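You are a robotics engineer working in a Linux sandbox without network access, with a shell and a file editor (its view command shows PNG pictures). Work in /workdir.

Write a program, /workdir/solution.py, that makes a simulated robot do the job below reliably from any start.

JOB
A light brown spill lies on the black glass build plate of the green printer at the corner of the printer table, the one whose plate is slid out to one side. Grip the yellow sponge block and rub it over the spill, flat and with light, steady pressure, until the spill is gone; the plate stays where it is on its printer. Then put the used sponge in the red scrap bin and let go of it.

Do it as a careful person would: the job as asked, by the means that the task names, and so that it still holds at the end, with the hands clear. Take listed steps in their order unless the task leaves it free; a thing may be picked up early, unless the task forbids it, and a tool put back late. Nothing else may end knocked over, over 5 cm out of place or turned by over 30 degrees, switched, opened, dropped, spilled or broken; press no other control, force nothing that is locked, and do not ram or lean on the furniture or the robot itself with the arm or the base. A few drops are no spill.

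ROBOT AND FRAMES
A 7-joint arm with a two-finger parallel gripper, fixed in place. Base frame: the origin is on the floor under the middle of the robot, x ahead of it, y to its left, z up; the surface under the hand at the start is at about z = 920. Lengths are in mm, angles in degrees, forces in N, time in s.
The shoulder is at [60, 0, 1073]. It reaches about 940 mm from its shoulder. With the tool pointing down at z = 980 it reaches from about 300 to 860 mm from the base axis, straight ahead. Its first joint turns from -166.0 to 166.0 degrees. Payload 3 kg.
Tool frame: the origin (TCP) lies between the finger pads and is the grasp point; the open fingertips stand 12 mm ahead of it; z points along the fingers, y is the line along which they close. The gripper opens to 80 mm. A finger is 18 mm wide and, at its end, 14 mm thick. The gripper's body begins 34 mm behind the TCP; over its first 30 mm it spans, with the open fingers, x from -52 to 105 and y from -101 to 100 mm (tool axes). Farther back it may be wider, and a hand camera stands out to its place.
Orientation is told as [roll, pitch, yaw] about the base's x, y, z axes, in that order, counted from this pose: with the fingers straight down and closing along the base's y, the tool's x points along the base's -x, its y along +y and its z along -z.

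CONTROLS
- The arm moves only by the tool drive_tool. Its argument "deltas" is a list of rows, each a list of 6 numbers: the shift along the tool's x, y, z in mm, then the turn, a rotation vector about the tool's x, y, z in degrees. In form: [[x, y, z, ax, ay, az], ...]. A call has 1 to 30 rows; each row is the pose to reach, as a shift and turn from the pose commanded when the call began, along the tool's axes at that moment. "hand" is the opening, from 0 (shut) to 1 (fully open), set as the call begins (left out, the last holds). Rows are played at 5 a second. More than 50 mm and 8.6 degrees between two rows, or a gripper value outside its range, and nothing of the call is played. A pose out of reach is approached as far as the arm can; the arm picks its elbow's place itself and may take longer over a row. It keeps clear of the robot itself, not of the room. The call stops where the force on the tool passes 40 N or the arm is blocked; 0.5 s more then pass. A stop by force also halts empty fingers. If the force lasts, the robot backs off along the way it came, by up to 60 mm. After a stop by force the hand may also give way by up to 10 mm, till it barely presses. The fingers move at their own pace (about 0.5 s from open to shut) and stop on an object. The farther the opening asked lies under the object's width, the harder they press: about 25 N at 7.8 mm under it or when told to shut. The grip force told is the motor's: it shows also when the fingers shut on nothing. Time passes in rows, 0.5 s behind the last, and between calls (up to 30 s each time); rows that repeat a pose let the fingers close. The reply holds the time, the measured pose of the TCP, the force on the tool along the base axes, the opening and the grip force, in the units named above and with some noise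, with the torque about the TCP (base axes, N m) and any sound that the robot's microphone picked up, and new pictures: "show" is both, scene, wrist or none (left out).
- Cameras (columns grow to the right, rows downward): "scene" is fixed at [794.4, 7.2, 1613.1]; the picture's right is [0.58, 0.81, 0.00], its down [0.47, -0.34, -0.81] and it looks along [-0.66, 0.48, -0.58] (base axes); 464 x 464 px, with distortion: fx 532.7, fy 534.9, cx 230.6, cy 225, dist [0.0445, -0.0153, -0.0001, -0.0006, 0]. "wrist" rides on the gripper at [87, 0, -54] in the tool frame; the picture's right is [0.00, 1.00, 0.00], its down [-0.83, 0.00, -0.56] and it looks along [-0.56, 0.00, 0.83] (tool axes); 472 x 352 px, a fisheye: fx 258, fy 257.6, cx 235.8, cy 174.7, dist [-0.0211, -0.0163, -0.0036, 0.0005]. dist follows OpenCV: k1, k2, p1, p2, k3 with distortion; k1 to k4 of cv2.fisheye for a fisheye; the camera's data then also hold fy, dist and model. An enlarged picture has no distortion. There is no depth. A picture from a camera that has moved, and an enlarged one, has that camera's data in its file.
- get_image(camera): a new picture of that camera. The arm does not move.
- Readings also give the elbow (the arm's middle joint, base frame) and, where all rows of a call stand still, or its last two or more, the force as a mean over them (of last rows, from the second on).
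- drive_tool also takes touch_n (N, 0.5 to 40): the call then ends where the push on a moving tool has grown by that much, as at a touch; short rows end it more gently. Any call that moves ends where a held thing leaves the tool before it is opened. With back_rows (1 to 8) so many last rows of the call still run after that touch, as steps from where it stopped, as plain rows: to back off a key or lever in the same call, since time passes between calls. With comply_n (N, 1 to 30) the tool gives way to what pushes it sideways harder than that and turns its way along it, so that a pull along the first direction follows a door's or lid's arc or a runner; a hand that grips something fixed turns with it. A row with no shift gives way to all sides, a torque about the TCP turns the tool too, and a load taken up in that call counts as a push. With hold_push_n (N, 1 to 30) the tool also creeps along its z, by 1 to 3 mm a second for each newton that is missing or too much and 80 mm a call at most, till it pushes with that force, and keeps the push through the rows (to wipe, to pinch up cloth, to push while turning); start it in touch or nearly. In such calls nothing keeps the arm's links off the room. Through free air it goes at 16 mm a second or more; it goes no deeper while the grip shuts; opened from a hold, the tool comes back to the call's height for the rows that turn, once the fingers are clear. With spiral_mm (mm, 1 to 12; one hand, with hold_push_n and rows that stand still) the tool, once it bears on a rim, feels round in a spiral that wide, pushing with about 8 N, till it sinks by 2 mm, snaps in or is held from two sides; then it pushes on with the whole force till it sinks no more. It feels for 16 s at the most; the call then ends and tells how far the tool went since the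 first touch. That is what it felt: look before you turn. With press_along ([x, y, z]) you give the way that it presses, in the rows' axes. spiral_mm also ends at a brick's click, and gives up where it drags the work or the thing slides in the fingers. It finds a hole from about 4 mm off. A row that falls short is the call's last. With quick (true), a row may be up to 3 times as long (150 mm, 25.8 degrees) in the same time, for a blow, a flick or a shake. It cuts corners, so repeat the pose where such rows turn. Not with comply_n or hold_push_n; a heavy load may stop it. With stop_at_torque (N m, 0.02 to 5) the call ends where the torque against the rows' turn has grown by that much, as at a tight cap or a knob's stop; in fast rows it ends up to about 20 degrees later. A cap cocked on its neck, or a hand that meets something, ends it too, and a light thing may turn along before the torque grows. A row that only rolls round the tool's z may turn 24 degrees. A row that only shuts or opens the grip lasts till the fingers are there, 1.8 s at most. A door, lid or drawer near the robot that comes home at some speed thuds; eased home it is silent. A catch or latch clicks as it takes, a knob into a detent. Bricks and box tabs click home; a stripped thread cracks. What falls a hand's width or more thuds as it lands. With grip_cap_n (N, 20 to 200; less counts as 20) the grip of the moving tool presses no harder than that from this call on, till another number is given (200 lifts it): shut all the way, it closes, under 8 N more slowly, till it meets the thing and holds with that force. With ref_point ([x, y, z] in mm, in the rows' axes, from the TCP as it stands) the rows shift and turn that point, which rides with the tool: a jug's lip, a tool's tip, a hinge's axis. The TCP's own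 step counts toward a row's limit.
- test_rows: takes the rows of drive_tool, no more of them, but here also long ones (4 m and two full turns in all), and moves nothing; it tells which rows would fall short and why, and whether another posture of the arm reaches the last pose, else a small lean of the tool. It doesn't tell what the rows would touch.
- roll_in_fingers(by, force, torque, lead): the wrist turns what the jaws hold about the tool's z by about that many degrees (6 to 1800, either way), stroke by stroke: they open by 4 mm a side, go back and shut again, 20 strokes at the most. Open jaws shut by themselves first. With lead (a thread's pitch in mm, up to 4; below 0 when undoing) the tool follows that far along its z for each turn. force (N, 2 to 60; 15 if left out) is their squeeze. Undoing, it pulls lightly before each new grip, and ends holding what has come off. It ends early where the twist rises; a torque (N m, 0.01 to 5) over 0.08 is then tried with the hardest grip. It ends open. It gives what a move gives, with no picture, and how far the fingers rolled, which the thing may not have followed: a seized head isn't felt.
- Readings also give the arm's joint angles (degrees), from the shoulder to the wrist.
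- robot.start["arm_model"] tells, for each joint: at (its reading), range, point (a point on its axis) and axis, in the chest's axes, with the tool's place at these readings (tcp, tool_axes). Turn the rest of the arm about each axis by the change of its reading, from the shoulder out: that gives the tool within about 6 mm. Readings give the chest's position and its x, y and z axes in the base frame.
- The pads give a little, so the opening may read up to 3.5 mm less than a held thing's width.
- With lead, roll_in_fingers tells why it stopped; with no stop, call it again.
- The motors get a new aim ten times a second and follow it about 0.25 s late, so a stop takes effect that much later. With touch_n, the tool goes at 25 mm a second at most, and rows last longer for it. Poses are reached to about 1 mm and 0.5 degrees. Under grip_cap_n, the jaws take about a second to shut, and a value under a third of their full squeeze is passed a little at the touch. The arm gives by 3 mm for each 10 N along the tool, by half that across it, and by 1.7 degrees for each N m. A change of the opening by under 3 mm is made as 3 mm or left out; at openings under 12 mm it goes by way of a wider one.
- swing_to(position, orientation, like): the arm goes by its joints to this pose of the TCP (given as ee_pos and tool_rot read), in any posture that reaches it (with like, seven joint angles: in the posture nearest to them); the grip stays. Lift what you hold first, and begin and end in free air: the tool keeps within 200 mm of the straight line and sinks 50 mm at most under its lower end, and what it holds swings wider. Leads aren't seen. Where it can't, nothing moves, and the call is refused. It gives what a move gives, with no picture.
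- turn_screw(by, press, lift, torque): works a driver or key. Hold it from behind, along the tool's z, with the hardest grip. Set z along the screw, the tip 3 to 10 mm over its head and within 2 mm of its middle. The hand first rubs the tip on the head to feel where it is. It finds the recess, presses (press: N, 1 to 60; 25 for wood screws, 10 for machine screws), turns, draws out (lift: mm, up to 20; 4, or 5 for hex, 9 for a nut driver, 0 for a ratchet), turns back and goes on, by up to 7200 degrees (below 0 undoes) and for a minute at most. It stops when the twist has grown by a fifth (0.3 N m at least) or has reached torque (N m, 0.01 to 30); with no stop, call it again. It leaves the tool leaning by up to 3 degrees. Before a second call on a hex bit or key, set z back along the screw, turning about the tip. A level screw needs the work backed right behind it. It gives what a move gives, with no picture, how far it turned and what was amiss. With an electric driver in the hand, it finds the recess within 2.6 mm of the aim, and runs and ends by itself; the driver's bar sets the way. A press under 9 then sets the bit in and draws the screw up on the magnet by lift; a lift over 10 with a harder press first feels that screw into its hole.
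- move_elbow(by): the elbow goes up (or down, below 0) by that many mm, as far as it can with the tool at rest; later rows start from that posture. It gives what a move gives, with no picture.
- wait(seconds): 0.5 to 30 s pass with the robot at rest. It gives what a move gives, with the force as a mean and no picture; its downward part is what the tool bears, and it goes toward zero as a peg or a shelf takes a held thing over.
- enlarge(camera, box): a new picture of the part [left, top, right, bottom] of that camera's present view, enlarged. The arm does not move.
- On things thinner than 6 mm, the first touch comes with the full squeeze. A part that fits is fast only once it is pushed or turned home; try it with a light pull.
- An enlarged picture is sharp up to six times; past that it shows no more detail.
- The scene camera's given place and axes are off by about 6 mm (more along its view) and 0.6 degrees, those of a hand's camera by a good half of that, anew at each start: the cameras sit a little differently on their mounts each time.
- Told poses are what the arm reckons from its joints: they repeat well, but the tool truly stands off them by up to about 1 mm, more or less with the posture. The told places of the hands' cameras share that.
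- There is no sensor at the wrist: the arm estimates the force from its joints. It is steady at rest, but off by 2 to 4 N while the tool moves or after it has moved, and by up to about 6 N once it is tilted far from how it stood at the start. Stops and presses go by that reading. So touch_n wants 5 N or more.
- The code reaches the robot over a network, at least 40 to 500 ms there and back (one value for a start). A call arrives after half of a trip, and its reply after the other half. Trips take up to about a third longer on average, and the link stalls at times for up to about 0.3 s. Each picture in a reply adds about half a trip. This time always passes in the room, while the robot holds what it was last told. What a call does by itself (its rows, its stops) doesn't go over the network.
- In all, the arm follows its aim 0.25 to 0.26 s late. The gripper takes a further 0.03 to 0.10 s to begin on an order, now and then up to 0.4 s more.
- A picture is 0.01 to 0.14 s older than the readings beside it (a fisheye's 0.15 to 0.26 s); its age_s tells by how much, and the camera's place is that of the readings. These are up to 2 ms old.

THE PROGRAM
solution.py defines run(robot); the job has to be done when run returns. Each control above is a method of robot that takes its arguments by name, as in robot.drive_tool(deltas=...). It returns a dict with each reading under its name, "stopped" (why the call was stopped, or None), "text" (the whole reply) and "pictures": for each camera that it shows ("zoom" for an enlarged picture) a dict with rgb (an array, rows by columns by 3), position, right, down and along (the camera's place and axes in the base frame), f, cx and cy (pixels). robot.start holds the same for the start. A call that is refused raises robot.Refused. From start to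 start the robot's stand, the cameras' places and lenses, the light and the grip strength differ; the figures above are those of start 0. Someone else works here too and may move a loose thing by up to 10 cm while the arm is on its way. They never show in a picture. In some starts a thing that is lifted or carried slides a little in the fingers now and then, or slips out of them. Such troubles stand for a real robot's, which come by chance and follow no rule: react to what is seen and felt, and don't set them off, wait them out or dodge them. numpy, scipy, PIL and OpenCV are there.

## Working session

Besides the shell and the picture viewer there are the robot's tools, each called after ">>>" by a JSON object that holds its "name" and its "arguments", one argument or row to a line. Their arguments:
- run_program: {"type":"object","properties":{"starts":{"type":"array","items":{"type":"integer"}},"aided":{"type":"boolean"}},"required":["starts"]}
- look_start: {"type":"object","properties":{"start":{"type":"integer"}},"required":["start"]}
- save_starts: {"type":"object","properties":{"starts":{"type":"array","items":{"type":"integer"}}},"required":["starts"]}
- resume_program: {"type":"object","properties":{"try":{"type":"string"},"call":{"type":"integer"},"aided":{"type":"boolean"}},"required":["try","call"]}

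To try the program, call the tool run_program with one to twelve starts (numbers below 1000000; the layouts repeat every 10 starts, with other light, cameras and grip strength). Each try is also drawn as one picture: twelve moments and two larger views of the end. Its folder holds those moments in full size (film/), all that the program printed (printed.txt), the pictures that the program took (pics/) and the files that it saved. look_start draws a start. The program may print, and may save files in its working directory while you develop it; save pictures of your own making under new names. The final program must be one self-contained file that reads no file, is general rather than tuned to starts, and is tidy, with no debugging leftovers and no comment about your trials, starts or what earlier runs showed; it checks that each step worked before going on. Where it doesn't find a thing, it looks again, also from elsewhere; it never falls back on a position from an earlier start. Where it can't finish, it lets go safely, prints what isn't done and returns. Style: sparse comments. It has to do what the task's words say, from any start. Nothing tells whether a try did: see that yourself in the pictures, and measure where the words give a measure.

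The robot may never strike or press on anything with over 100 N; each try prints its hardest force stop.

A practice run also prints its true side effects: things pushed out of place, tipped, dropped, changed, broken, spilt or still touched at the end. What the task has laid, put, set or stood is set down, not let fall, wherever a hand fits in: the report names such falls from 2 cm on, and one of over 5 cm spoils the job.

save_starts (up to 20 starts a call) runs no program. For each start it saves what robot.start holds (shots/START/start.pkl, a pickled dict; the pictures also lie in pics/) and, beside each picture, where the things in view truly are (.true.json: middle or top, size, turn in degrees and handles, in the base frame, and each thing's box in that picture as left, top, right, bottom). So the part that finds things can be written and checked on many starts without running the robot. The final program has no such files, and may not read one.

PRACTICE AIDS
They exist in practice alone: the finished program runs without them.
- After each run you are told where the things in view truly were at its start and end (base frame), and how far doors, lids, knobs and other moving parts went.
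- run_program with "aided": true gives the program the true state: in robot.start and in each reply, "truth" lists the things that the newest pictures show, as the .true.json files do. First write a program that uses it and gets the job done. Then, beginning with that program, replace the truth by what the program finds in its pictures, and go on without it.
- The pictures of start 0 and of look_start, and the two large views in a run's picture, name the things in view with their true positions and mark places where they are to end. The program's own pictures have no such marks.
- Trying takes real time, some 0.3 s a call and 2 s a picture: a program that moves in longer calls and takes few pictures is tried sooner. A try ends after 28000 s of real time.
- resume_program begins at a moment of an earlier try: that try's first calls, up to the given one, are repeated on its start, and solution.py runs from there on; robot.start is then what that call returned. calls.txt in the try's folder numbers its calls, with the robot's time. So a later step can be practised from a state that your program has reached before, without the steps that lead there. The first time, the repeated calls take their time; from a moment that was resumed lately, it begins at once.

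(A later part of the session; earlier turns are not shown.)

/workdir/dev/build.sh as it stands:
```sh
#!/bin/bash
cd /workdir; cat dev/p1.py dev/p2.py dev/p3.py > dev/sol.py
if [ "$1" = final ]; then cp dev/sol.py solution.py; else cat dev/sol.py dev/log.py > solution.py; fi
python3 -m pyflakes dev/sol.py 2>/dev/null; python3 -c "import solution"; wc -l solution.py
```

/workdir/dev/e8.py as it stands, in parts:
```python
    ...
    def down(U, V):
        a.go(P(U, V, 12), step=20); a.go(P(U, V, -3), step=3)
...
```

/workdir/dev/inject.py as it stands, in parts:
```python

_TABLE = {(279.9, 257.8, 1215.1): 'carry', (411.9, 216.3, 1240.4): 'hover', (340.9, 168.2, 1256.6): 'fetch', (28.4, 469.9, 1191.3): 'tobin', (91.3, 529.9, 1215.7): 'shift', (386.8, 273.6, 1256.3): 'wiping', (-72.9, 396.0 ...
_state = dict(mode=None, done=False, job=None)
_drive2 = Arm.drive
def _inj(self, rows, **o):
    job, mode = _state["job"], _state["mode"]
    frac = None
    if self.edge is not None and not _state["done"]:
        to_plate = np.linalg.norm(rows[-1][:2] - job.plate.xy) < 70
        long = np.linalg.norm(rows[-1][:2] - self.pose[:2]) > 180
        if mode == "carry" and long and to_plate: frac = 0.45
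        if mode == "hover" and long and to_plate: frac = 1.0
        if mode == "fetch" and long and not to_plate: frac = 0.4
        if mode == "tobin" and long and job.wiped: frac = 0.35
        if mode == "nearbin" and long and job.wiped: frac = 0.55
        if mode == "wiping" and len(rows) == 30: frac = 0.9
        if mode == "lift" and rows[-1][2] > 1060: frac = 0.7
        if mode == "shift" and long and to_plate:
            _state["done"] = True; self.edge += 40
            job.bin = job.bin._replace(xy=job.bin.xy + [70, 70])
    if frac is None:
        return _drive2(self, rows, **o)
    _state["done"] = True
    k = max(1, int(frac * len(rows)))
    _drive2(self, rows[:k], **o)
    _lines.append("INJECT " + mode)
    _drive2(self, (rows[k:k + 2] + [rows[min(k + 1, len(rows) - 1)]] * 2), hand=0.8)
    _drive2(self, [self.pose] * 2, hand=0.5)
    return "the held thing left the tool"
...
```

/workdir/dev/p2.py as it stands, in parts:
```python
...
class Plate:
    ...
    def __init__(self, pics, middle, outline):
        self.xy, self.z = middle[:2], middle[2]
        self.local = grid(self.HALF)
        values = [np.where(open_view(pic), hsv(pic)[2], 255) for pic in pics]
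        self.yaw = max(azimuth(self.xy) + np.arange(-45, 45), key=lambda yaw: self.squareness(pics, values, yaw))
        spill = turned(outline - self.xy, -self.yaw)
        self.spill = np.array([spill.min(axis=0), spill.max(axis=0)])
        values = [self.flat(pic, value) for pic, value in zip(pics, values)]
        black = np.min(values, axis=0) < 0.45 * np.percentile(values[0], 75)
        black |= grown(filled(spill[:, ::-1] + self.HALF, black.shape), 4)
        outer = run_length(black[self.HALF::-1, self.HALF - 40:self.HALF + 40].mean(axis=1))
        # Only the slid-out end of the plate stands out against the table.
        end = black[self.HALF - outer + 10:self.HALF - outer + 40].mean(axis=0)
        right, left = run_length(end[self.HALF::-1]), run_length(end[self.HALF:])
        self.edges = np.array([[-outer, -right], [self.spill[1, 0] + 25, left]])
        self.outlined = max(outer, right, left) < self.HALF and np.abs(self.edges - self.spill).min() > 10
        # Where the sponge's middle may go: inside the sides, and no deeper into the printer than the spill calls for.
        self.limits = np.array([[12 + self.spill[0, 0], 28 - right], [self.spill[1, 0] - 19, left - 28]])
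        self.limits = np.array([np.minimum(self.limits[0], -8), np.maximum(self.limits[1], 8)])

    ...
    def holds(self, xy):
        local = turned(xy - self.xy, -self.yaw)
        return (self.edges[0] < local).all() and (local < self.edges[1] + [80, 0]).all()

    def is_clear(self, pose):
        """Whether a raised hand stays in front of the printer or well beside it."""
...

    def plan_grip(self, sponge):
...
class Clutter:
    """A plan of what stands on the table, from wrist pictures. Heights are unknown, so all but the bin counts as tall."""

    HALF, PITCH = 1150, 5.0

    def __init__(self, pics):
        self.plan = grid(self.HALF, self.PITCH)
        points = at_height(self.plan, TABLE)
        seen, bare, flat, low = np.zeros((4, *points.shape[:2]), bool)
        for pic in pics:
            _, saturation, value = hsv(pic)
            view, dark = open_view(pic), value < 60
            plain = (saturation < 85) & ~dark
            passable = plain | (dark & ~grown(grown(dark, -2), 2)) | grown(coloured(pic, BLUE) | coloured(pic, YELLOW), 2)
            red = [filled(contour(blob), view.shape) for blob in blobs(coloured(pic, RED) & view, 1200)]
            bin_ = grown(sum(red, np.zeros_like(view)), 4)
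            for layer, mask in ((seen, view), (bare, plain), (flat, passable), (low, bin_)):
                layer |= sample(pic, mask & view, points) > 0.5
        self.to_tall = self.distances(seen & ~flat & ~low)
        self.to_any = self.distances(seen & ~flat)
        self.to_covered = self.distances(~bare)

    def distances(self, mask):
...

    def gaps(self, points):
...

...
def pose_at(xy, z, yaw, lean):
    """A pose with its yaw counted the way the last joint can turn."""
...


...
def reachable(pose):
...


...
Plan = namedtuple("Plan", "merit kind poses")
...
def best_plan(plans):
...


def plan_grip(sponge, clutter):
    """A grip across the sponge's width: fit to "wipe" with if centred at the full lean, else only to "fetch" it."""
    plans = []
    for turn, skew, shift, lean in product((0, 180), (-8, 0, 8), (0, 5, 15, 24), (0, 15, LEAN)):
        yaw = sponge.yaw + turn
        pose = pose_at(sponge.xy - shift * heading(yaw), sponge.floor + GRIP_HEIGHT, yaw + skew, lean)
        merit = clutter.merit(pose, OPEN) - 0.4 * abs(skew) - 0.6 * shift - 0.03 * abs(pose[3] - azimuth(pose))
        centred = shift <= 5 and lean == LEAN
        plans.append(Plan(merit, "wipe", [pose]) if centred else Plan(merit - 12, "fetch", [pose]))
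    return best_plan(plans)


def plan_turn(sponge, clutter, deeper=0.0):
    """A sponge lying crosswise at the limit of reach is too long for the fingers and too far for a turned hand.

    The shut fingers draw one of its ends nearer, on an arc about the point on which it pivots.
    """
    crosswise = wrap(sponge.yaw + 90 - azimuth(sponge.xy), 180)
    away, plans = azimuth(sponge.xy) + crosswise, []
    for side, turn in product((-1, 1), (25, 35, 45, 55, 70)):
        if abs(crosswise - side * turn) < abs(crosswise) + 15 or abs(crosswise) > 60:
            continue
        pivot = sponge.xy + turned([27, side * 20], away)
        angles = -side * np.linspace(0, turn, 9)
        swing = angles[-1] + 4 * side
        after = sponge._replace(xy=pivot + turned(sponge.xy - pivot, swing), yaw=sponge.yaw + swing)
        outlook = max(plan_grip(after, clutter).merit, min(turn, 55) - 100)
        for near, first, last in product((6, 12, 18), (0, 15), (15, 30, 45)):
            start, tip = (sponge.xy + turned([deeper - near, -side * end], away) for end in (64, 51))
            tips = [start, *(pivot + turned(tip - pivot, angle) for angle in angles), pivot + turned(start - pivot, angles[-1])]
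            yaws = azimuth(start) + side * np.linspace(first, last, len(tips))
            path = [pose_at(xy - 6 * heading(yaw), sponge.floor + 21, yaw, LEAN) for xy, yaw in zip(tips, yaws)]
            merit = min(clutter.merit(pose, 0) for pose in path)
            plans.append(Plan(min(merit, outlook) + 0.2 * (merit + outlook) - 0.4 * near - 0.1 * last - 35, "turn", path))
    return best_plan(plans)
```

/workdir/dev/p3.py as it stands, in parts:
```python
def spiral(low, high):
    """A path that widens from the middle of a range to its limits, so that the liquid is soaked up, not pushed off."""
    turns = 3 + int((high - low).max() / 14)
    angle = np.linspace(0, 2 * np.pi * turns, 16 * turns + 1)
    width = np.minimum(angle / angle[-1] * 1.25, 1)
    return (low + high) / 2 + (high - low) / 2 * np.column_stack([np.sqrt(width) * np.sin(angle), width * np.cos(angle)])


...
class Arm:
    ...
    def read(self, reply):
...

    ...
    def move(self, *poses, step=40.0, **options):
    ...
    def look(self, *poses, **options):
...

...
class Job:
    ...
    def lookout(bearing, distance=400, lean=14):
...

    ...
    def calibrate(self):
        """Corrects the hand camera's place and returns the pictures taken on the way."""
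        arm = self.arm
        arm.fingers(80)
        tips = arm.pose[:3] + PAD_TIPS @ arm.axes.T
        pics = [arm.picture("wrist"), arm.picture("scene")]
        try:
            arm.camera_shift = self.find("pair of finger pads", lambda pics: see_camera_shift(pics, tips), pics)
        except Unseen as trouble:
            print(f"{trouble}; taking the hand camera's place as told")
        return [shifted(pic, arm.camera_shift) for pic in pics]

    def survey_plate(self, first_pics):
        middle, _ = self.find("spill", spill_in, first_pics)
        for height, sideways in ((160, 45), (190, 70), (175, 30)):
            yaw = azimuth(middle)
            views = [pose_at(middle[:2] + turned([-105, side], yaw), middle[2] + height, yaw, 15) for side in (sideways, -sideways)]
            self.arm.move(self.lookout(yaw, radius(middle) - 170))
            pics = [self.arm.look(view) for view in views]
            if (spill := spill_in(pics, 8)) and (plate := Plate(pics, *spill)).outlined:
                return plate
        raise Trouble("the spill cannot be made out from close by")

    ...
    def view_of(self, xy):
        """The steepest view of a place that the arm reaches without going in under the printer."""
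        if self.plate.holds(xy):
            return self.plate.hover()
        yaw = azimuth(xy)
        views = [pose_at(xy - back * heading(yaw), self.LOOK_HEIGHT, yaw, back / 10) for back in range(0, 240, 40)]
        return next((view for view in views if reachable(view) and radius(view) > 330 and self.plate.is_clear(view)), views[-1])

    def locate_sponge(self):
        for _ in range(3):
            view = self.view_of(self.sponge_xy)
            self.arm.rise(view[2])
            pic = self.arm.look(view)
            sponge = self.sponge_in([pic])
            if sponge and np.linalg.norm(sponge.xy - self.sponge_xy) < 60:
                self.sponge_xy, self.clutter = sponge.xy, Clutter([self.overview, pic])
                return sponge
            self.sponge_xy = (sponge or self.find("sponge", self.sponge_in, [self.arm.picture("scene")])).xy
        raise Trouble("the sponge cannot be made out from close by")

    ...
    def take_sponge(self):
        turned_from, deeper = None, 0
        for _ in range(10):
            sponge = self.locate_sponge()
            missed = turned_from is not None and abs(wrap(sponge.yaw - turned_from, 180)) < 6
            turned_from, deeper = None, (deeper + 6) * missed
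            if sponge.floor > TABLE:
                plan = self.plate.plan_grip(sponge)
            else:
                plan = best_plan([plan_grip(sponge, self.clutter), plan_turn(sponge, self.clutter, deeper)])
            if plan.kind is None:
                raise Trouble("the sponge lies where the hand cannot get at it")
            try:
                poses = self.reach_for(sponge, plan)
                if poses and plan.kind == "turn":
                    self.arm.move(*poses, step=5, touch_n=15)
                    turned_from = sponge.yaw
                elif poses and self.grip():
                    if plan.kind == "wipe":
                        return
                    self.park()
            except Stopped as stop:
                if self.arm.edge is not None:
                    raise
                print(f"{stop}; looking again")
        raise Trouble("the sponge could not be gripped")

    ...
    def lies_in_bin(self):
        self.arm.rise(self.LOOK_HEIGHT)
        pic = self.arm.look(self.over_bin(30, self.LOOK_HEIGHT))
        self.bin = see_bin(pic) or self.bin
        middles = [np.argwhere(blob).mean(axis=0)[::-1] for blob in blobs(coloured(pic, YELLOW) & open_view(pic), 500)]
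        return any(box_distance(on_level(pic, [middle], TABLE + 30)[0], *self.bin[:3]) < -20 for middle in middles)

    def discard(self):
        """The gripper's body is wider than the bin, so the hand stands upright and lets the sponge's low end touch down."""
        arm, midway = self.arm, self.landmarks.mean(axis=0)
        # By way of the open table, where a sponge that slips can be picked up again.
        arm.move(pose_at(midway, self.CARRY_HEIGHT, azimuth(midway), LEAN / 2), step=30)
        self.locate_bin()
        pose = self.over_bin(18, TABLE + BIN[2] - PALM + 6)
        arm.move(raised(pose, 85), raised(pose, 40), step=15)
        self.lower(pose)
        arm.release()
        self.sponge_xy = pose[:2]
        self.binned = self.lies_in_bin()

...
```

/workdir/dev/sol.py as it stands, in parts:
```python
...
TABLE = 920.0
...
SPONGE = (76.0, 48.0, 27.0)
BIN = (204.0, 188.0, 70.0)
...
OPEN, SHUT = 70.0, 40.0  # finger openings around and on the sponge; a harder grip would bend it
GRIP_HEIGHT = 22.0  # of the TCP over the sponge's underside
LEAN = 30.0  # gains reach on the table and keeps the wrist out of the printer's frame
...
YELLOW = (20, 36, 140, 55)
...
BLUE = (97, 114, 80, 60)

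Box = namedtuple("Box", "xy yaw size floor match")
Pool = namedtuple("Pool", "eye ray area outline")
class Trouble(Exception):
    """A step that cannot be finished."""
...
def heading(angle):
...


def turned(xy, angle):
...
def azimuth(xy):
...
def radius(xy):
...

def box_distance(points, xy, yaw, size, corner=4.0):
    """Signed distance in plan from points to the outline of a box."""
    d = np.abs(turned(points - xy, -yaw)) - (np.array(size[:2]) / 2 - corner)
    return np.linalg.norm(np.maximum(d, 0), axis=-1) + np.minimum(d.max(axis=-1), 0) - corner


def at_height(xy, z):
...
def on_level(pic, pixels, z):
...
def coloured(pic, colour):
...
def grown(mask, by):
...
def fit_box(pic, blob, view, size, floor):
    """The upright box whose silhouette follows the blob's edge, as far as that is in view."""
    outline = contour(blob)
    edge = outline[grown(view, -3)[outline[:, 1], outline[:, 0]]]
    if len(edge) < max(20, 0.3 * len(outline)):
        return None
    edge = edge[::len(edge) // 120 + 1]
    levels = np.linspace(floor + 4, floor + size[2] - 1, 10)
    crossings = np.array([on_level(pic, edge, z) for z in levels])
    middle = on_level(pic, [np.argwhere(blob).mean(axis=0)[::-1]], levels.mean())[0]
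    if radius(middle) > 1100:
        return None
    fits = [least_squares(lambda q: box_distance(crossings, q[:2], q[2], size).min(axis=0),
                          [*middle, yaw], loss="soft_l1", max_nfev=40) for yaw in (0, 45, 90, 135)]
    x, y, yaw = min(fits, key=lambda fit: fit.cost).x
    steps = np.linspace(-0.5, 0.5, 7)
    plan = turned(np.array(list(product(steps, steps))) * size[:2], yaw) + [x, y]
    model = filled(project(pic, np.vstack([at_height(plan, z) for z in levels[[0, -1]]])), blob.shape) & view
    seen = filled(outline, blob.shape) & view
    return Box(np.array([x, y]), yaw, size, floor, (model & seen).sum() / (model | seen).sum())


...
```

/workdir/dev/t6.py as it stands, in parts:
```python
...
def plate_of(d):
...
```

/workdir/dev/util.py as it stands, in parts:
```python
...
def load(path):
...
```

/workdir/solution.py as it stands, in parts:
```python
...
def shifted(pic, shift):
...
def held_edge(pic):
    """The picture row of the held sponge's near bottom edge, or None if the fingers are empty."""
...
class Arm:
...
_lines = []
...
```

View /tmp/m1.png

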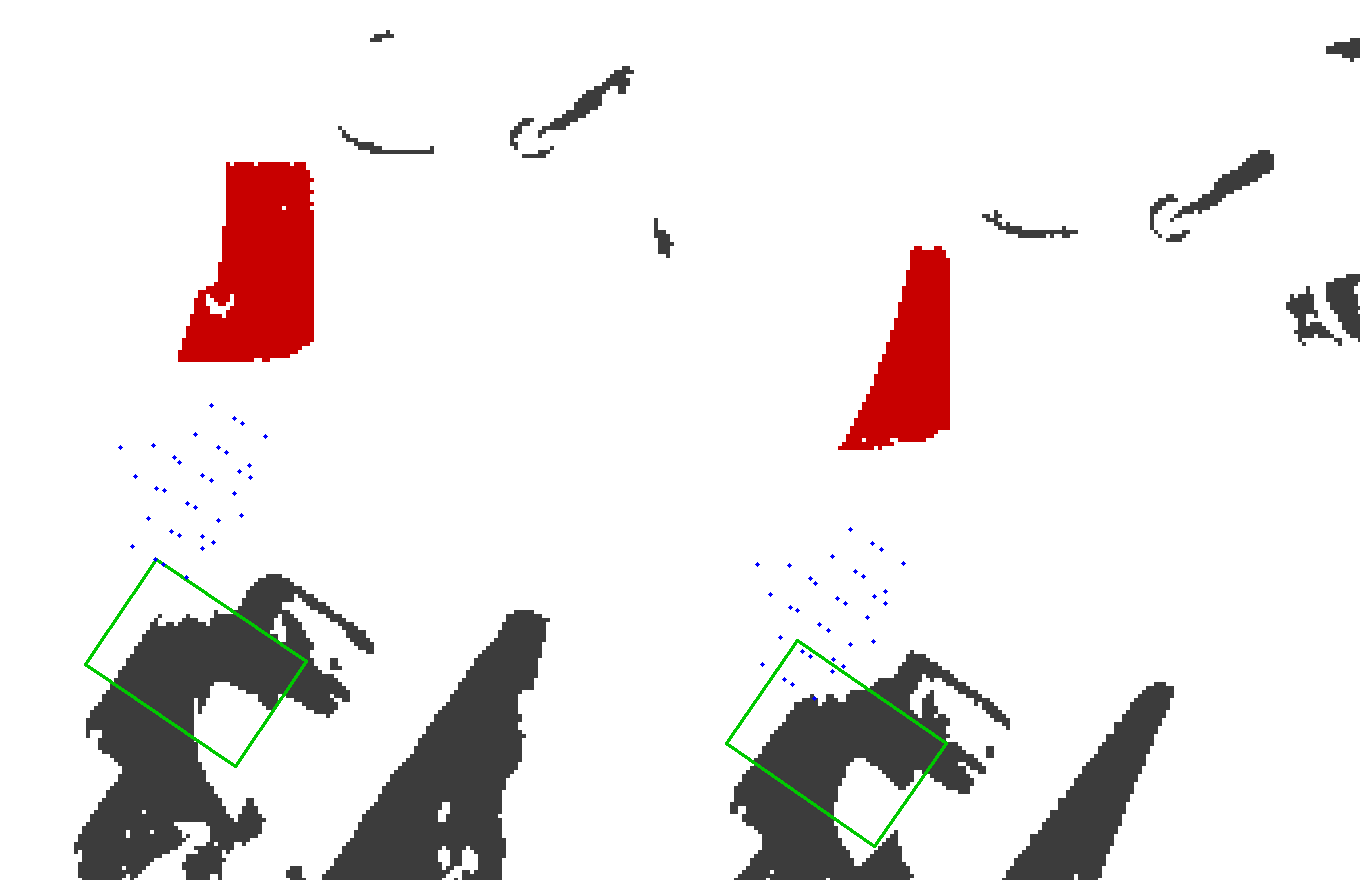

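```bash
cd /workdir/dev; python3 - <<'E'
def sub(s,a,b):
    assert s.count(a)==1,(s.count(a),a)
    return s.replace(a,b)
s=open('p2.py').read()
s=sub(s,'''        # Where the sponge's middle may go''','''        corners = self.edges + [[0, 0], [80, 0]]
        self.box = Box(self.xy + turned(corners.mean(axis=0), self.yaw), self.yaw, np.ptp(corners, axis=0), self.z, 1)
        # Where the sponge's middle may go''')
s=sub(s,'''        local = turned(xy - self.xy, -self.yaw)
        return (self.edges[0] < local).all() and (local < self.edges[1] + [80, 0]).all()
''','''        return box_distance(xy, self.box) < 0
''')
s=sub(s,'''    """A plan of what stands on the table, from wrist pictures. Heights are unknown, so all but the bin counts as tall."""
''','''    """A plan of what stands on the table, from wrist pictures and from known low boxes, which may overhang.

    Other things are of unknown height, so they count as tall.
    """
''')
s=sub(s,"def __init__(self, pics):","def __init__(self, pics, boxes):")
s=sub(s,'''            passable = plain | (dark & ~grown(grown(dark, -2), 2)) | grown(coloured(pic, BLUE) | coloured(pic, YELLOW), 2)
''','''            seam = dark & ~grown(grown(dark, -2), 2)
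            passable = plain | seam | grown(coloured(pic, BLUE) | coloured(pic, YELLOW), 2)
''')
s=sub(s,'''        self.to_any = self.distances(seen & ~flat)
        self.to_covered = self.distances(~bare)
''','''        known = np.min([box_distance(self.plan, box) for box in boxes], axis=0) < 5
        self.to_any = self.distances(known | (seen & ~flat))
        self.to_covered = self.distances(known | ~bare)
''')
s=sub(s,'''    for turn, skew, shift, lean in product((0, 180), (-8, 0, 8), (0, 5, 15, 24), (0, 15, LEAN)):
        yaw = sponge.yaw + turn
        pose = pose_at(sponge.xy - shift * heading(yaw), sponge.floor + GRIP_HEIGHT, yaw + skew, lean)
        merit = clutter.merit(pose, OPEN) - 0.4 * abs(skew) - 0.6 * shift - 0.03 * abs(pose[3] - azimuth(pose))
        centred = shift <= 5 and lean == LEAN
''','''    skew_cost = {0: 0, 8: 3.2, 22: 200}
    for turn, skew, shift, lean in product((0, 180), (-22, -8, 0, 8, 22), (0, 5, 15, 24), (0, 15, LEAN)):
        yaw = sponge.yaw + turn
        pose = pose_at(sponge.xy - shift * heading(yaw), sponge.floor + GRIP_HEIGHT, yaw + skew, lean)
        merit = clutter.merit(pose, OPEN) - skew_cost[abs(skew)] - 0.6 * shift - 0.03 * abs(pose[3] - azimuth(pose))
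        centred = shift <= 5 and abs(skew) <= 8 and lean == LEAN
''')
s=sub(s,'''            tips = [start, *(pivot + turned(tip - pivot, angle) for angle in angles), pivot + turned(start - pivot, angles[-1])]
''','''            arc = [pivot + turned(tip - pivot, angle) for angle in angles]
            tips = [start, *arc, pivot + turned(start - pivot, angles[-1])]
''')
s=sub(s,'''            merit = min(clutter.merit(pose, 0) for pose in path)
            plans.append(Plan(min(merit, outlook) + 0.2 * (merit + outlook) - 0.4 * near - 0.1 * last - 35, "turn", path))
''','''            room = min(clutter.merit(pose, 0) for pose in path)
            merit = min(room, outlook) + 0.2 * (room + outlook) - 0.4 * near - 0.1 * last - 35
            plans.append(Plan(merit, "turn", path))
''')
open('p2.py','w').write(s)

s=open('p1.py').read()
s=sub(s,'''def box_distance(points, xy, yaw, size, corner=4.0):
    """Signed distance in plan from points to the outline of a box."""
    d = np.abs(turned(points - xy, -yaw)) - (np.array(size[:2]) / 2 - corner)
''','''def box_distance(points, box, corner=4.0):
    """Signed distance in plan from points to the outline of a box."""
    d = np.abs(turned(points - box.xy, -box.yaw)) - (np.array(box.size[:2]) / 2 - corner)
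''')
s=sub(s,"box_distance(crossings, q[:2], q[2], size)","box_distance(crossings, Box(q[:2], q[2], size))")
s=sub(s,'''Box = namedtuple("Box", "xy yaw size floor match")''','''Box = namedtuple("Box", "xy yaw size floor match", defaults=(TABLE, 1.0))''')
open('p1.py','w').write(s)
s=open('p2.py').read()
s=sub(s,"np.ptp(corners, axis=0), self.z, 1)","np.ptp(corners, axis=0))")
open('p2.py','w').write(s)

s=open('p3.py').read()
s=sub(s,'''        arm, midway = self.arm, self.landmarks.mean(axis=0)
        # By way of the open table, where a sponge that slips can be picked up again.
        arm.move(pose_at(midway, self.CARRY_HEIGHT, azimuth(midway), LEAN / 2), step=30)
''','''        arm = self.arm
''')
s=sub(s,"Clutter([self.overview, pic])","Clutter([self.overview, pic], [self.plate.box, self.bin])")
s=sub(s,'''        return any(box_distance(on_level(pic, [middle], TABLE + 30)[0], *self.bin[:3]) < -20 for middle in middles)
''','''        return any(box_distance(on_level(pic, [middle], TABLE + 30)[0], self.bin) < -20 for middle in middles)
''')
s=sub(s,'''        turned_from, deeper = None, 0
        for _ in range(10):
            sponge = self.locate_sponge()
''','''        turned_from, deeper, stops = None, 0, 0
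        for _ in range(10):
            sponge = self.locate_sponge()
''')
s=sub(s,'''                print(f"{stop}; looking again")
''','''                if (stops := stops + 1) > 2:
                    raise Trouble("something is in the hand's way to the sponge") from stop
                print(f"{stop}; looking again")
''')
s=sub(s,'''    return (low + high) / 2 + (high - low) / 2 * np.column_stack([np.sqrt(width) * np.sin(angle), width * np.cos(angle)])
''','''    unit = np.column_stack([np.sqrt(width) * np.sin(angle), width * np.cos(angle)])
    return (low + high) / 2 + (high - low) / 2 * unit
''')
s=sub(s,'''            views = [pose_at(middle[:2] + turned([-105, side], yaw), middle[2] + height, yaw, 15) for side in (sideways, -sideways)]
            self.arm.move(self.lookout(yaw, radius(middle) - 170))
            pics = [self.arm.look(view) for view in views]
''','''            self.arm.move(self.lookout(yaw, radius(middle) - 170))
            places = middle[:2] + turned([[-105, sideways], [-105, -sideways]], yaw)
            pics = [self.arm.look(pose_at(place, middle[2] + height, yaw, 15)) for place in places]
''')
s=sub(s,'''        return next((view for view in views if reachable(view) and radius(view) > 330 and self.plate.is_clear(view)), views[-1])
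''','''        usable = (view for view in views if reachable(view) and radius(view) > 330 and self.plate.is_clear(view))
        return next(usable, views[-1])
''')
s=sub(s,'''"""The gripper's body is wider than the bin, so the hand stands upright and lets the sponge's low end touch down."""''',
 '''"""The gripper's body is wider than the bin, so the hand stands upright and sets the sponge's low end down."""''')
open('p3.py','w').write(s)
E
./build.sh; awk 'length>120 {print FILENAME": "FNR": "length}' p?.py; cd ..
cat > dev/t11.py <<'E'
import sys,time; sys.path.insert(0,'dev')
from sol import *
from util import load
from t6 import plate_of
from multiprocessing import Pool as MP
d='runs/018_start6'
pl,*_=plate_of(d)
L=lambda n: load(f'{d}/pics/{n}_wrist')
bin_=Box(np.array([100.,460.]),0,BIN)
cs={'near':Clutter([L('018'),L('126')],[pl.box,bin_]),'far':Clutter([L('018'),L('020')],[pl.box,bin_])}
def f(a):
    k,x,y,yaw=a; c=cs[k]; s=Box(np.array([x,y],float),yaw,SPONGE)
    pts=s.xy+turned(np.array(list(product((-38,0,38),(-24,0,24)))),yaw)
    if c.gaps(at_height(pts,TABLE)).min()<3: return ' '
    p=best_plan([plan_grip(s,c),plan_turn(s,c)])
    if p.kind is None: return '#'
    if p.kind=='turn': return 't' if p.merit>-60 else 'T'
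    return p.kind[0] if p.merit>-100 else 'S'
if __name__=='__main__':
    t=time.time(); print(f(('far',60,890,10)),time.time()-t)
    with MP(8) as mp:
        for k,xs,ys,yaws in (('near',range(200,500,20),range(680,370,-20),(55,80,110)),('far',range(-40,180,20),range(990,770,-20),(-20,10,40))):
            R={yaw:mp.map(f,[(k,x,y,yaw) for y in ys for x in xs]) for yaw in yaws}
            print(k,xs,yaws)
            for i,y in enumerate(ys): print(y,' | '.join(' '.join(R[yaw][i*len(xs):(i+1)*len(xs)]) for yaw in yaws))
E
nproc; time python3 dev/t11.py
```

```text
898 solution.py
2
t 0.6646509170532227
near range(200, 500, 20) (55, 80, 110)
680 w f f f f w w w w w w w # f # | f f f w w w w w w w f f # f # | w w w w w w w w w w f f # # #
660 w w w w f w w w w w w S # f # | w f f w w w w w w f f S f S # | f w f f w w w w w f f f # # #
640 w w w w w w w w w w f # f # # | w w w w w w w w w w f # # # # | S # S S w w w w w f f S # #  
620 w w w w w w w w w w S f # # # |   w w w w w w w w f # f # #   | S # # S S w w w f f f S # #  
600     w w w w w w w w f S # #   |     w w w w w w w f # # #     |   # # # # w w f f f f # #    
580     w w w w w w w w w f #     |     w w w w w w w S # # #     |   # # # # f w f f f # #      
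560       w w w w w w w w w #     |     f f f w w w w f S # #     |     # # # f w w f f S #      
540       w w w w w w w w #       |     # S S w w w w w S # #     |     # # # f w w f S # # #    
520       f w w w w w w S #       |     # # S f w w w w # # #     |       # # f w w w S # # #    
500       f w w w w w w # # #     |     # # # S w w w S # #       |       # # f w w w # # # #    
480       S f w w w w S S # # #   |     # # # S w w w S # # #     |       # # f w w w # # # #    
460       S f w w w w f S # #     |     # # # S w w S # # # #     |       # # f w w w f t #      
440       S f w w w w w f # #     |     # # # S w w f S # #       |       S S f w w f f t T      
420       S f w w w w w w f       |     # # # S w w f S # t       |       f f f w f f t t        
400       S f w w w w w w         |     # # # S w w w f t t       |       f w w w w t t t t      
380       S f w w w w w w         |     # # S S w w w t t t       |       w w w w w t t t t      
far range(-40, 180, 20) (-20, 10, 40)
990 # # # # # #   # # # # | # #   # # # # # # # # | # # #       # # # # #
970 # # # # # # # # # # # | # # # # # # # # # # # | # # # # # # # # # # #
950 # # # # # # # # # # # | # # # # # # # # # # # | # # # # # # # # # # #
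930 # # # # T T # # # # # | # # # # # # # # # # # | # # # # # # # # T T T
910 # # # T T T T T T T T | #   # # # # # # # # T |   # # # # # # # T T T
890   # # t t t t t t t t | #   T T t t t t t t t | # # # # # # # # t t t
870 # S S t t t t t t t t |     t t t t t t t t t |   # # # # # # S t w t
850     f f t t t t t t t | # # t t t t t t t t t |     # # t # t t t t t
830 f f w w w w w w w t t |   # t t t t t t t t t | # # # # # T t t t t t
810   f w w w w w w w w w | S S t t t t t t t t t | # # # # # t t t t t t
790 f f w w w w w w w w w | w w w w t t f t t f t | f f S # f f f f f f w
real	2m21.610s
user	4m31.812s
sys	0m0.620s
```

```bash
cd /workdir/dev; python3 - <<'E'
s=open('inject.py').read()
s=s.replace("'tobin', (91.3","'nook', (91.3").replace("(434.6, 297.6, 1183.2): 'nearbin'","(434.6, 297.6, 1183.2): 'corner'")
s=s.replace('''        if mode == "wiping"''','''        if mode in ("corner", "nook") and long and job.wiped:
            goal = job.plate.pose([-46, 177] if mode == "corner" else [-20, 135], 1030)
            mid = goal.copy(); mid[2] = self.pose[2]
            _drive2(self, list(np.linspace(self.pose, mid, 8)[1:]) + list(np.linspace(mid, goal, 5)[1:]))
            rows = [goal] * 3; frac = 0.5
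        if mode == "wiping"''')
open('inject.py','w').write(s)
E
./build.sh; cd ..; cat dev/inject.py >> solution.py; grep -o "([0-9., -]*): '[a-z]*'" dev/inject.py; for s in 4 6; do grep mode runs/018_start$s/printed.txt; done
```

```text
898 solution.py
(279.9, 257.8, 1215.1): 'carry'
(411.9, 216.3, 1240.4): 'hover'
(340.9, 168.2, 1256.6): 'fetch'
(28.4, 469.9, 1191.3): 'nook'
(91.3, 529.9, 1215.7): 'shift'
(386.8, 273.6, 1256.3): 'wiping'
(-72.9, 396.0, 1257.4): 'lift'
(434.6, 297.6, 1183.2): 'corner'
mode tobin
mode nearbin
```

>>> {"name": "run_program", "arguments": {
  "starts": [6,4]
}}

```text
start 6: the program ran to its end; ended at 230 s after 138 calls; force stops 0; side effects: none; picture: runs/019_start6/film.png
truly, at the start (base frame, mm): sponge middle [60.0, 890.0, 934.0]; scrap bin top [100.0, 460.0, 924.0], turned 0.0 degrees; glass build plate middle [586.0, 452.0, 988.0], turned -125.0 degrees; printer one bed middle [586.0, 452.0, 981.0], slid to 75.0 (shut 0.0, open 75.0); printer one feed wheel middle [606.0, 530.0, 1108.0], turned to -0.0 degrees (shut 0.0, open 360.0); printer one idler lever middle [624.0, 532.0, 1130.0], turned to -0.0 degrees (shut 0.0, open 50.0); printer one arm middle [716.0, 406.0, 1105.0], slid to -0.0 (shut 0.0, open 62.0); filament spool middle [725.0, 379.0, 1280.0], turned 145.0 degrees; memory stick middle [497.0, 547.0, 977.0], turned -125.0 degrees; printer one lift carriage middle [744.0, 407.0, 1106.0], slid to 40.0 (shut 0.0, open 40.0); printer one print button middle [528.0, 575.0, 960.0], slid to -0.0 (shut 0.0, open 3.0); printer one home button middle [544.0, 598.0, 960.0], slid to -0.0 (shut 0.0, open 3.0); printer one heat button middle [560.0, 621.0, 960.0], slid to -0.0 (shut 0.0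, open 3.0); printer one power switch middle [813.0, 348.0, 973.0], turned to 50.0 degrees (shut 0.0, open 50.0); scrap bin middle [100.0, 460.0, 955.0], turned 0.0 degrees; filament tangle middle [101.0, 455.0, 931.0], turned 47.0 degrees
truly, at the end (base frame, mm): sponge middle [103.0, 476.0, 953.0]; scrap bin top [100.0, 460.0, 924.0], turned 0.0 degrees; scrap bin middle [100.0, 460.0, 955.0], turned 0.0 degrees; filament tangle middle [102.0, 456.0, 931.0], turned 46.0 degrees; curved visor middle [-133.0, 628.0, 1010.0], turned -4.0 degrees; microfibre cloth middle [92.0, 703.0, 921.0], its own corners [[-1.0, 593.0, 921.0], [196.0, 608.0, 921.0], [182.0, 806.0, 921.0], [-15.0, 791.0, 921.0]], 100% lying open; headband middle [-130.0, 669.0, 926.0], turned -4.0 degrees; bed glue dauber middle [-70.0, 850.0, 972.0], turned 0.0 degrees; memory stick middle [497.0, 547.0, 977.0], turned -125.0 degrees
truly, parts that move: printer one bed slides from 0 (shut) to 75 (open) mm: 75 at the start, 75 to 75 on the way, 75 at the end; printer one feed wheel turns from 0 (shut) to 360 (open) degrees: -0 at the start, -0 to -0 on the way, -0 at the end; printer one idler lever turns from 0 (shut) to 50 (open) degrees: -0 at the start, -0 to -0 on the way, -0 at the end; printer one arm slides from 0 (shut) to 62 (open) mm: -0 at the start, -0 to -0 on the way, -0 at the end; printer one lift carriage slides from 0 (shut) to 40 (open) mm: 40 at the start, 40 to 40 on the way, 40 at the end; printer one print button slides from 0 (shut) to 3 (open) mm: -0 at the start, -0 to -0 on the way, -0 at the end; printer one home button slides from 0 (shut) to 3 (open) mm: -0 at the start, -0 to -0 on the way, -0 at the end; printer one heat button slides from 0 (shut) to 3 (open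) mm: -0 at the start, -0 to -0 on the way, -0 at the end
mode corner
the sponge slipped out of the fingers; taking the sponge again
The spill is wiped up.
The sponge is in the scrap bin.

start 4: the program ran to its end; ended at 168 s after 89 calls; force stops 0; side effects: none; picture: runs/019_start4/film.png
truly, at the start (base frame, mm): sponge middle [160.0, 840.0, 934.0]; scrap bin top [200.0, 410.0, 924.0], turned 0.0 degrees; curved visor middle [-33.0, 578.0, 1010.0], turned -4.0 degrees; headband middle [-30.0, 619.0, 926.0], turned -4.0 degrees; scrap bin middle [200.0, 410.0, 955.0], turned 0.0 degrees; filament tangle middle [201.0, 405.0, 931.0], turned 47.0 degrees; curved visor middle [-208.0, 598.0, 1010.0], turned 3.0 degrees; microfibre cloth middle [192.0, 653.0, 921.0], its own corners [[99.0, 543.0, 921.0], [296.0, 558.0, 921.0], [282.0, 756.0, 921.0], [85.0, 741.0, 921.0]], 100% lying open; bed glue dauber middle [30.0, 800.0, 972.0], turned 0.0 degrees; glue dish middle [30.0, 800.0, 926.0], turned 0.0 degrees
truly, at the end (base frame, mm): sponge middle [536.0, 427.0, 934.0]; scrap bin top [200.0, 410.0, 924.0], turned 0.0 degrees; memory stick middle [597.0, 497.0, 977.0], turned -125.0 degrees; printer one feed wheel middle [706.0, 480.0, 1108.0], turned to -0.0 degrees (shut 0.0, open 360.0); glass build plate middle [686.0, 400.0, 988.0], turned -125.0 degrees; printer one bed middle [686.0, 402.0, 981.0], slid to 75.0 (shut 0.0, open 75.0); printer one idler lever middle [724.0, 482.0, 1130.0], turned to -0.0 degrees (shut 0.0, open 50.0); printer one print button middle [628.0, 525.0, 960.0], slid to -0.0 (shut 0.0, open 3.0); printer one home button middle [644.0, 548.0, 960.0], slid to -0.0 (shut 0.0, open 3.0); printer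 one heat button middle [660.0, 571.0, 960.0], slid to -0.0 (shut 0.0, open 3.0); scrap bin middle [200.0, 410.0, 955.0], turned 0.0 degrees; printer one arm middle [816.0, 356.0, 1105.0], slid to -0.0 (shut 0.0, open 62.0); filament tangle middle [201.0, 405.0, 931.0], turned 47.0 degrees; printer one lift carriage middle [844.0, 357.0, 1106.0], slid to 40.0 (shut 0.0, open 40.0); filament spool middle [825.0, 329.0, 1280.0], turned 145.0 degrees
truly, parts that move: printer one feed wheel turns from 0 (shut) to 360 (open) degrees: -0 at the start, -0 to -0 on the way, -0 at the end; printer one idler lever turns from 0 (shut) to 50 (open) degrees: -0 at the start, -0 to -0 on the way, -0 at the end; printer one arm slides from 0 (shut) to 62 (open) mm: -0 at the start, -0 to -0 on the way, -0 at the end; printer one bed slides from 0 (shut) to 75 (open) mm: 75 at the start, 75 to 75 on the way, 75 at the end; printer one lift carriage slides from 0 (shut) to 40 (open) mm: 40 at the start, 40 to 40 on the way, 40 at the end; printer one print button slides from 0 (shut) to 3 (open) mm: -0 at the start, -0 to -0 on the way, -0 at the end; printer one home button slides from 0 (shut) to 3 (open) mm: -0 at the start, -0 to -0 on the way, -0 at the end; printer one heat button slides from 0 (shut) to 3 (open) mm: -0 at the start, -0 to -0 on the way, -0 at the end
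mode nook
the sponge slipped out of the fingers; taking the sponge again
Stopped: the sponge lies where the hand cannot get at it
The spill is wiped up.
Not done: the sponge is not in the scrap bin.
```

```bash
cd /workdir/dev; cat > truth.py <<'E'

_pic3 = Arm.picture
def _p3(self, cam):
    reply = self.robot.get_image(camera=cam)
    p = shifted(reply["pictures"][cam], self.camera_shift)
    t = reply.get("truth") or []
    _lines.append(f"   pic {cam} edge {held_edge(p) if cam == 'wrist' else ''} " + str([x for x in t if 'glass' in str(x)])[:300])
    return p
Arm.picture = _p3
E
./build.sh; cd ..; cat dev/truth.py >> solution.py; grep -E "^(30|[0-9]+) to" runs/019_start4/log.txt | sed -n '24,52p' | cut -c1-120
```

```text
898 solution.py
1 to [653.8, 362.1, 1022.3, 55.2, 30.0] off [-0.0, -0.7, 0.3, 0.0, -0.2] Fz -1.4 {'touch_n': 10} 
1 to [653.8, 362.1, 1020.5, 55.2, 30.0] off [-0.7, 0.6, -0.3, -0.5, -0.1] Fz -2.6 {'touch_n': 10} 
1 to [653.8, 362.1, 1018.7, 55.2, 30.0] off [0.2, 0.1, 0.5, 0.0, -0.1] Fz -2.4 {'touch_n': 10} 
1 to [653.8, 362.1, 1016.9, 55.2, 30.0] off [0.2, 0.1, -0.4, 0.0, -0.1] Fz -2.8 {'touch_n': 10} 
1 to [653.8, 362.1, 1015.1, 55.2, 30.0] off [-0.1, 0.0, -0.1, 0.2, 0.4] Fz -0.8 {'touch_n': 10} 
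1 to [653.8, 362.1, 1013.3, 55.2, 30.0] off [-0.0, -0.1, -0.3, 0.0, -0.1] Fz -1.4 {'touch_n': 10} 
1 to [653.8, 362.1, 1011.5, 55.2, 30.0] off [0.3, -0.1, 0.6, 0.0, -0.1] Fz -1.2 {'touch_n': 10} 
1 to [653.8, 362.1, 1009.7, 55.2, 30.0] off [-0.0, 0.0, 0.5, -0.4, 0.0] Fz 1.6 {'touch_n': 10} 
1 to [653.8, 362.1, 1007.9, 55.2, 30.0] off [-0.1, -0.1, 0.8, 0.0, 0.0] Fz 2.2 {'touch_n': 10} 
8 to [653.8, 362.1, 1009.1, 55.2, 30.0] off [-0.1, -0.2, -0.6, 0.0, 0.0] Fz 2.2 {'touch_n': 10} 
30 to [647.0, 360.3, 1009.1, 55.2, 30.0] off [0.7, -0.1, -0.2, 0.0, 0.1] Fz 2.5 {'touch_n': 15} 
30 to [669.9, 347.1, 1009.1, 55.2, 30.0] off [-0.8, 1.1, -0.1, 0.0, 0.1] Fz 1.4 {'touch_n': 15} 
30 to [638.9, 361.9, 1009.1, 55.2, 30.0] off [0.5, -0.6, -0.3, 0.0, 0.0] Fz 2.3 {'touch_n': 15} 
30 to [621.8, 379.5, 1009.1, 55.2, 30.0] off [0.2, -0.2, 0.3, 0.0, 0.1] Fz -0.1 {'touch_n': 15} 
30 to [616.6, 382.7, 1009.1, 55.2, 30.0] off [0.4, -0.5, -0.1, -0.3, 0.0] Fz -0.6 {'touch_n': 15} 
30 to [621.6, 374.6, 1009.1, 55.2, 30.0] off [-0.6, 0.8, 0.3, 0.0, -0.4] Fz 0.3 {'touch_n': 15} 
30 to [632.9, 363.8, 1009.1, 55.2, 30.0] off [0.0, -0.9, -0.3, 0.1, 0.2] Fz -0.4 {'touch_n': 15} 
11 to [653.8, 362.1, 1009.1, 55.2, 30.0] off [-0.6, 1.7, -0.2, 0.1, 0.2] Fz 1.4 {'touch_n': 15} 
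3 to [653.2, 363.8, 1028.9, 55.3, 30.2] off [0.9, -0.9, -0.6, -0.1, 0.0] Fz -2.1  
4 to [625.3, 364.9, 1087.1, 55.2, 30.0] off [-0.6, 0.6, -0.2, -0.4, -0.1] Fz -2.5  
3 to [666.4, 336.3, 1087.1, 55.2, 30.0] off [-0.1, -0.0, 0.3, 0.3, -0.2] Fz -2.3  
11 to [532.8, 420.5, 1030.0, 55.2, 30.0] off [0.9, 0.3, 0.3, 0.2, -0.1] Fz -1.5  
1 to [532.8, 420.5, 1030.0, 55.2, 30.0] off [-0.7, -0.4, 0.5, -0.4, 0.4] Fz -2.0  
4 to [532.8, 420.5, 1030.0, 55.2, 30.0] off [0.8, 0.3, 0.2, 0.2, -0.1] Fz -1.7 {'hand': 0.8} 
2 to [533.6, 420.8, 1030.2, 55.4, 29.9] off [0.0, 0.0, 0.0, 0.0, 0.0] Fz -1.7 {'hand': 0.5} 
3 to [533.6, 420.8, 1030.2, 55.4, 29.9] off [0.0, 0.0, 0.0, 0.0, 0.0] Fz -1.7 {'hand': 0.925} 
3 to [531.4, 418.8, 1065.2, 55.4, 29.9] off [-0.8, -0.0, -0.7, -0.1, -0.1] Fz -3.1  
4 to [502.1, 393.4, 1149.3, 55.3, 29.8] off [0.1, -0.1, 0.4, 0.0, 0.1] Fz -1.7  
8 to [225.1, 449.9, 1150.0, 69.8, 0.0] off [0.9, 0.4, -0.1, -0.3, -0.2] Fz -1.3  
```

>>> {"name": "run_program", "arguments": {
  "starts": [4,5,6],
  "aided": true
}}

```text
start 4: the program ran to its end; ended at 191 s after 92 calls; force stops 0; side effects: none; picture: runs/020_start4/film.png
truly, at the start (base frame, mm): sponge middle [160.0, 840.0, 934.0]; scrap bin top [200.0, 410.0, 924.0], turned 0.0 degrees; curved visor middle [-33.0, 578.0, 1010.0], turned -4.0 degrees; headband middle [-30.0, 619.0, 926.0], turned -4.0 degrees; scrap bin middle [200.0, 410.0, 955.0], turned 0.0 degrees; filament tangle middle [201.0, 405.0, 931.0], turned 47.0 degrees; curved visor middle [-208.0, 598.0, 1010.0], turned 3.0 degrees; microfibre cloth middle [192.0, 653.0, 921.0], its own corners [[99.0, 543.0, 921.0], [296.0, 558.0, 921.0], [282.0, 756.0, 921.0], [85.0, 741.0, 921.0]], 100% lying open; bed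 glue dauber middle [30.0, 800.0, 972.0], turned 0.0 degrees; glue dish middle [30.0, 800.0, 926.0], turned 0.0 degrees
truly, at the end (base frame, mm): sponge middle [204.0, 425.0, 953.0]; scrap bin top [200.0, 410.0, 924.0], turned 0.0 degrees; scrap bin middle [200.0, 410.0, 955.0], turned 0.0 degrees; filament tangle middle [201.0, 405.0, 931.0], turned 47.0 degrees; curved visor middle [-33.0, 578.0, 1010.0], turned -4.0 degrees; microfibre cloth middle [192.0, 653.0, 921.0], its own corners [[99.0, 543.0, 921.0], [296.0, 558.0, 921.0], [282.0, 756.0, 921.0], [85.0, 741.0, 921.0]], 100% lying open; headband middle [-30.0, 619.0, 926.0], turned -4.0 degrees; memory stick middle [597.0, 497.0, 977.0], turned -125.0 degrees; bed glue dauber middle [30.0, 800.0, 972.0], turned 0.0 degrees
truly, parts that move: printer one feed wheel turns from 0 (shut) to 360 (open) degrees: -0 at the start, -0 to -0 on the way, -0 at the end; printer one idler lever turns from 0 (shut) to 50 (open) degrees: -0 at the start, -0 to -0 on the way, -0 at the end; printer one arm slides from 0 (shut) to 62 (open) mm: -0 at the start, -0 to -0 on the way, -0 at the end; printer one bed slides from 0 (shut) to 75 (open) mm: 75 at the start, 75 to 75 on the way, 75 at the end; printer one lift carriage slides from 0 (shut) to 40 (open) mm: 40 at the start, 40 to 40 on the way, 40 at the end; printer one print button slides from 0 (shut) to 3 (open) mm: -0 at the start, -0 to -0 on the way, -0 at the end; printer one home button slides from 0 (shut) to 3 (open) mm: -0 at the start, -0 to -0 on the way, -0 at the end; printer one heat button slides from 0 (shut) to 3 (open) mm: -0 at the start, -0 to -0 on the way, -0 at the end
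The spill is wiped up.
The sponge is in the scrap bin.

start 5: the program ran to its end; ended at 168 s after 90 calls; force stops 0; side effects: none; picture: runs/020_start5/film.png
truly, at the start (base frame, mm): sponge middle [110.0, 840.0, 934.0]; scrap bin top [150.0, 410.0, 924.0], turned 0.0 degrees; curved visor middle [-83.0, 578.0, 1010.0], turned -4.0 degrees; scrap bin middle [150.0, 410.0, 955.0], turned 0.0 degrees; filament tangle middle [151.0, 405.0, 931.0], turned 47.0 degrees; microfibre cloth middle [142.0, 653.0, 921.0], its own corners [[49.0, 543.0, 921.0], [246.0, 558.0, 921.0], [232.0, 756.0, 921.0], [35.0, 741.0, 921.0]], 100% lying open; headband middle [-80.0, 619.0, 926.0], turned -4.0 degrees; bed glue dauber middle [-20.0, 800.0, 972.0], turned 0.0 degrees; curved visor middle [-258.0, 598.0, 1010.0], turned 3.0 degrees; glue dish middle [-20.0, 800.0, 926.0], turned 0.0 degrees
truly, at the end (base frame, mm): sponge middle [144.0, 437.0, 953.0]; scrap bin top [150.0, 410.0, 924.0], turned 0.0 degrees; scrap bin middle [150.0, 410.0, 955.0], turned 0.0 degrees; filament tangle middle [151.0, 405.0, 931.0], turned 47.0 degrees; curved visor middle [-83.0, 578.0, 1010.0], turned -4.0 degrees; microfibre cloth middle [142.0, 653.0, 921.0], its own corners [[49.0, 543.0, 921.0], [246.0, 558.0, 921.0], [232.0, 756.0, 921.0], [35.0, 741.0, 921.0]], 100% lying open; headband middle [-80.0, 619.0, 926.0], turned -4.0 degrees; bed glue dauber middle [-20.0, 800.0, 972.0], turned 0.0 degrees; memory stick middle [547.0, 497.0, 977.0], turned -125.0 degrees; glue dish middle [-20.0, 800.0, 926.0], turned 0.0 degrees; curved visor middle [-258.0, 598.0, 1010.0], turned 3.0 degrees
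truly, parts that move: printer one arm slides from 0 (shut) to 62 (open) mm: -0 at the start, -0 to -0 on the way, -0 at the end; printer one bed slides from 0 (shut) to 75 (open) mm: 75 at the start, 75 to 75 on the way, 75 at the end; printer one lift carriage slides from 0 (shut) to 40 (open) mm: 40 at the start, 40 to 40 on the way, 40 at the end; printer one print button slides from 0 (shut) to 3 (open) mm: -0 at the start, -0 to -0 on the way, -0 at the end; printer one home button slides from 0 (shut) to 3 (open) mm: -0 at the start, -0 to -0 on the way, -0 at the end; printer one power switch turns from 0 (shut) to 50 (open) degrees: 50 at the start, 50 to 50 on the way, 50 at the end; printer one feed wheel turns from 0 (shut) to 360 (open) degrees: -0 at the start, -0 to -0 on the way, -0 at the end; printer one idler lever turns from 0 (shut) to 50 (open) degrees: -0 at the start, -0 to -0 on the way, -0 at the end
The spill is wiped up.
The sponge is in the scrap bin.

start 6: the program ran to its end; ended at 174 s after 98 calls; force stops 0; side effects: none; picture: runs/020_start6/film.png
truly, at the start (base frame, mm): sponge middle [60.0, 890.0, 934.0]; scrap bin top [100.0, 460.0, 924.0], turned 0.0 degrees; glass build plate middle [586.0, 452.0, 988.0], turned -125.0 degrees; printer one bed middle [586.0, 452.0, 981.0], slid to 75.0 (shut 0.0, open 75.0); printer one feed wheel middle [606.0, 530.0, 1108.0], turned to -0.0 degrees (shut 0.0, open 360.0); printer one idler lever middle [624.0, 532.0, 1130.0], turned to -0.0 degrees (shut 0.0, open 50.0); printer one arm middle [716.0, 406.0, 1105.0], slid to -0.0 (shut 0.0, open 62.0); filament spool middle [725.0, 379.0, 1280.0], turned 145.0 degrees; memory stick middle [497.0, 547.0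, 977.0], turned -125.0 degrees; printer one lift carriage middle [744.0, 407.0, 1106.0], slid to 40.0 (shut 0.0, open 40.0); printer one print button middle [528.0, 575.0, 960.0], slid to -0.0 (shut 0.0, open 3.0); printer one home button middle [544.0, 598.0, 960.0], slid to -0.0 (shut 0.0, open 3.0); printer one heat button middle [560.0, 621.0, 960.0], slid to -0.0 (shut 0.0, open 3.0); printer one power switch middle [813.0, 348.0, 973.0], turned to 50.0 degrees (shut 0.0, open 50.0); scrap bin middle [100.0, 460.0, 955.0], turned 0.0 degrees; filament tangle middle [101.0, 455.0, 931.0], turned 47.0 degrees
truly, at the end (base frame, mm): sponge middle [100.0, 476.0, 953.0]; scrap bin top [100.0, 460.0, 924.0], turned 0.0 degrees; scrap bin middle [100.0, 460.0, 955.0], turned 0.0 degrees; filament tangle middle [102.0, 455.0, 931.0], turned 46.0 degrees; curved visor middle [-133.0, 628.0, 1010.0], turned -4.0 degrees; microfibre cloth middle [92.0, 703.0, 921.0], its own corners [[-1.0, 593.0, 921.0], [196.0, 608.0, 921.0], [182.0, 806.0, 921.0], [-15.0, 791.0, 921.0]], 100% lying open; headband middle [-130.0, 669.0, 926.0], turned -4.0 degrees; bed glue dauber middle [-70.0, 850.0, 972.0], turned 0.0 degrees; memory stick middle [497.0, 547.0, 977.0], turned -125.0 degrees
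truly, parts that move: printer one bed slides from 0 (shut) to 75 (open) mm: 75 at the start, 75 to 75 on the way, 75 at the end; printer one feed wheel turns from 0 (shut) to 360 (open) degrees: -0 at the start, -0 to -0 on the way, -0 at the end; printer one idler lever turns from 0 (shut) to 50 (open) degrees: -0 at the start, -0 to -0 on the way, -0 at the end; printer one arm slides from 0 (shut) to 62 (open) mm: -0 at the start, -0 to -0 on the way, -0 at the end; printer one lift carriage slides from 0 (shut) to 40 (open) mm: 40 at the start, 40 to 40 on the way, 40 at the end; printer one print button slides from 0 (shut) to 3 (open) mm: -0 at the start, -0 to -0 on the way, -0 at the end; printer one home button slides from 0 (shut) to 3 (open) mm: -0 at the start, -0 to -0 on the way, -0 at the end; printer one heat button slides from 0 (shut) to 3 (open) mm: -0 at the start, -0 to -0 on the way, -0 at the end
The spill is wiped up.
The sponge is in the scrap bin.
```

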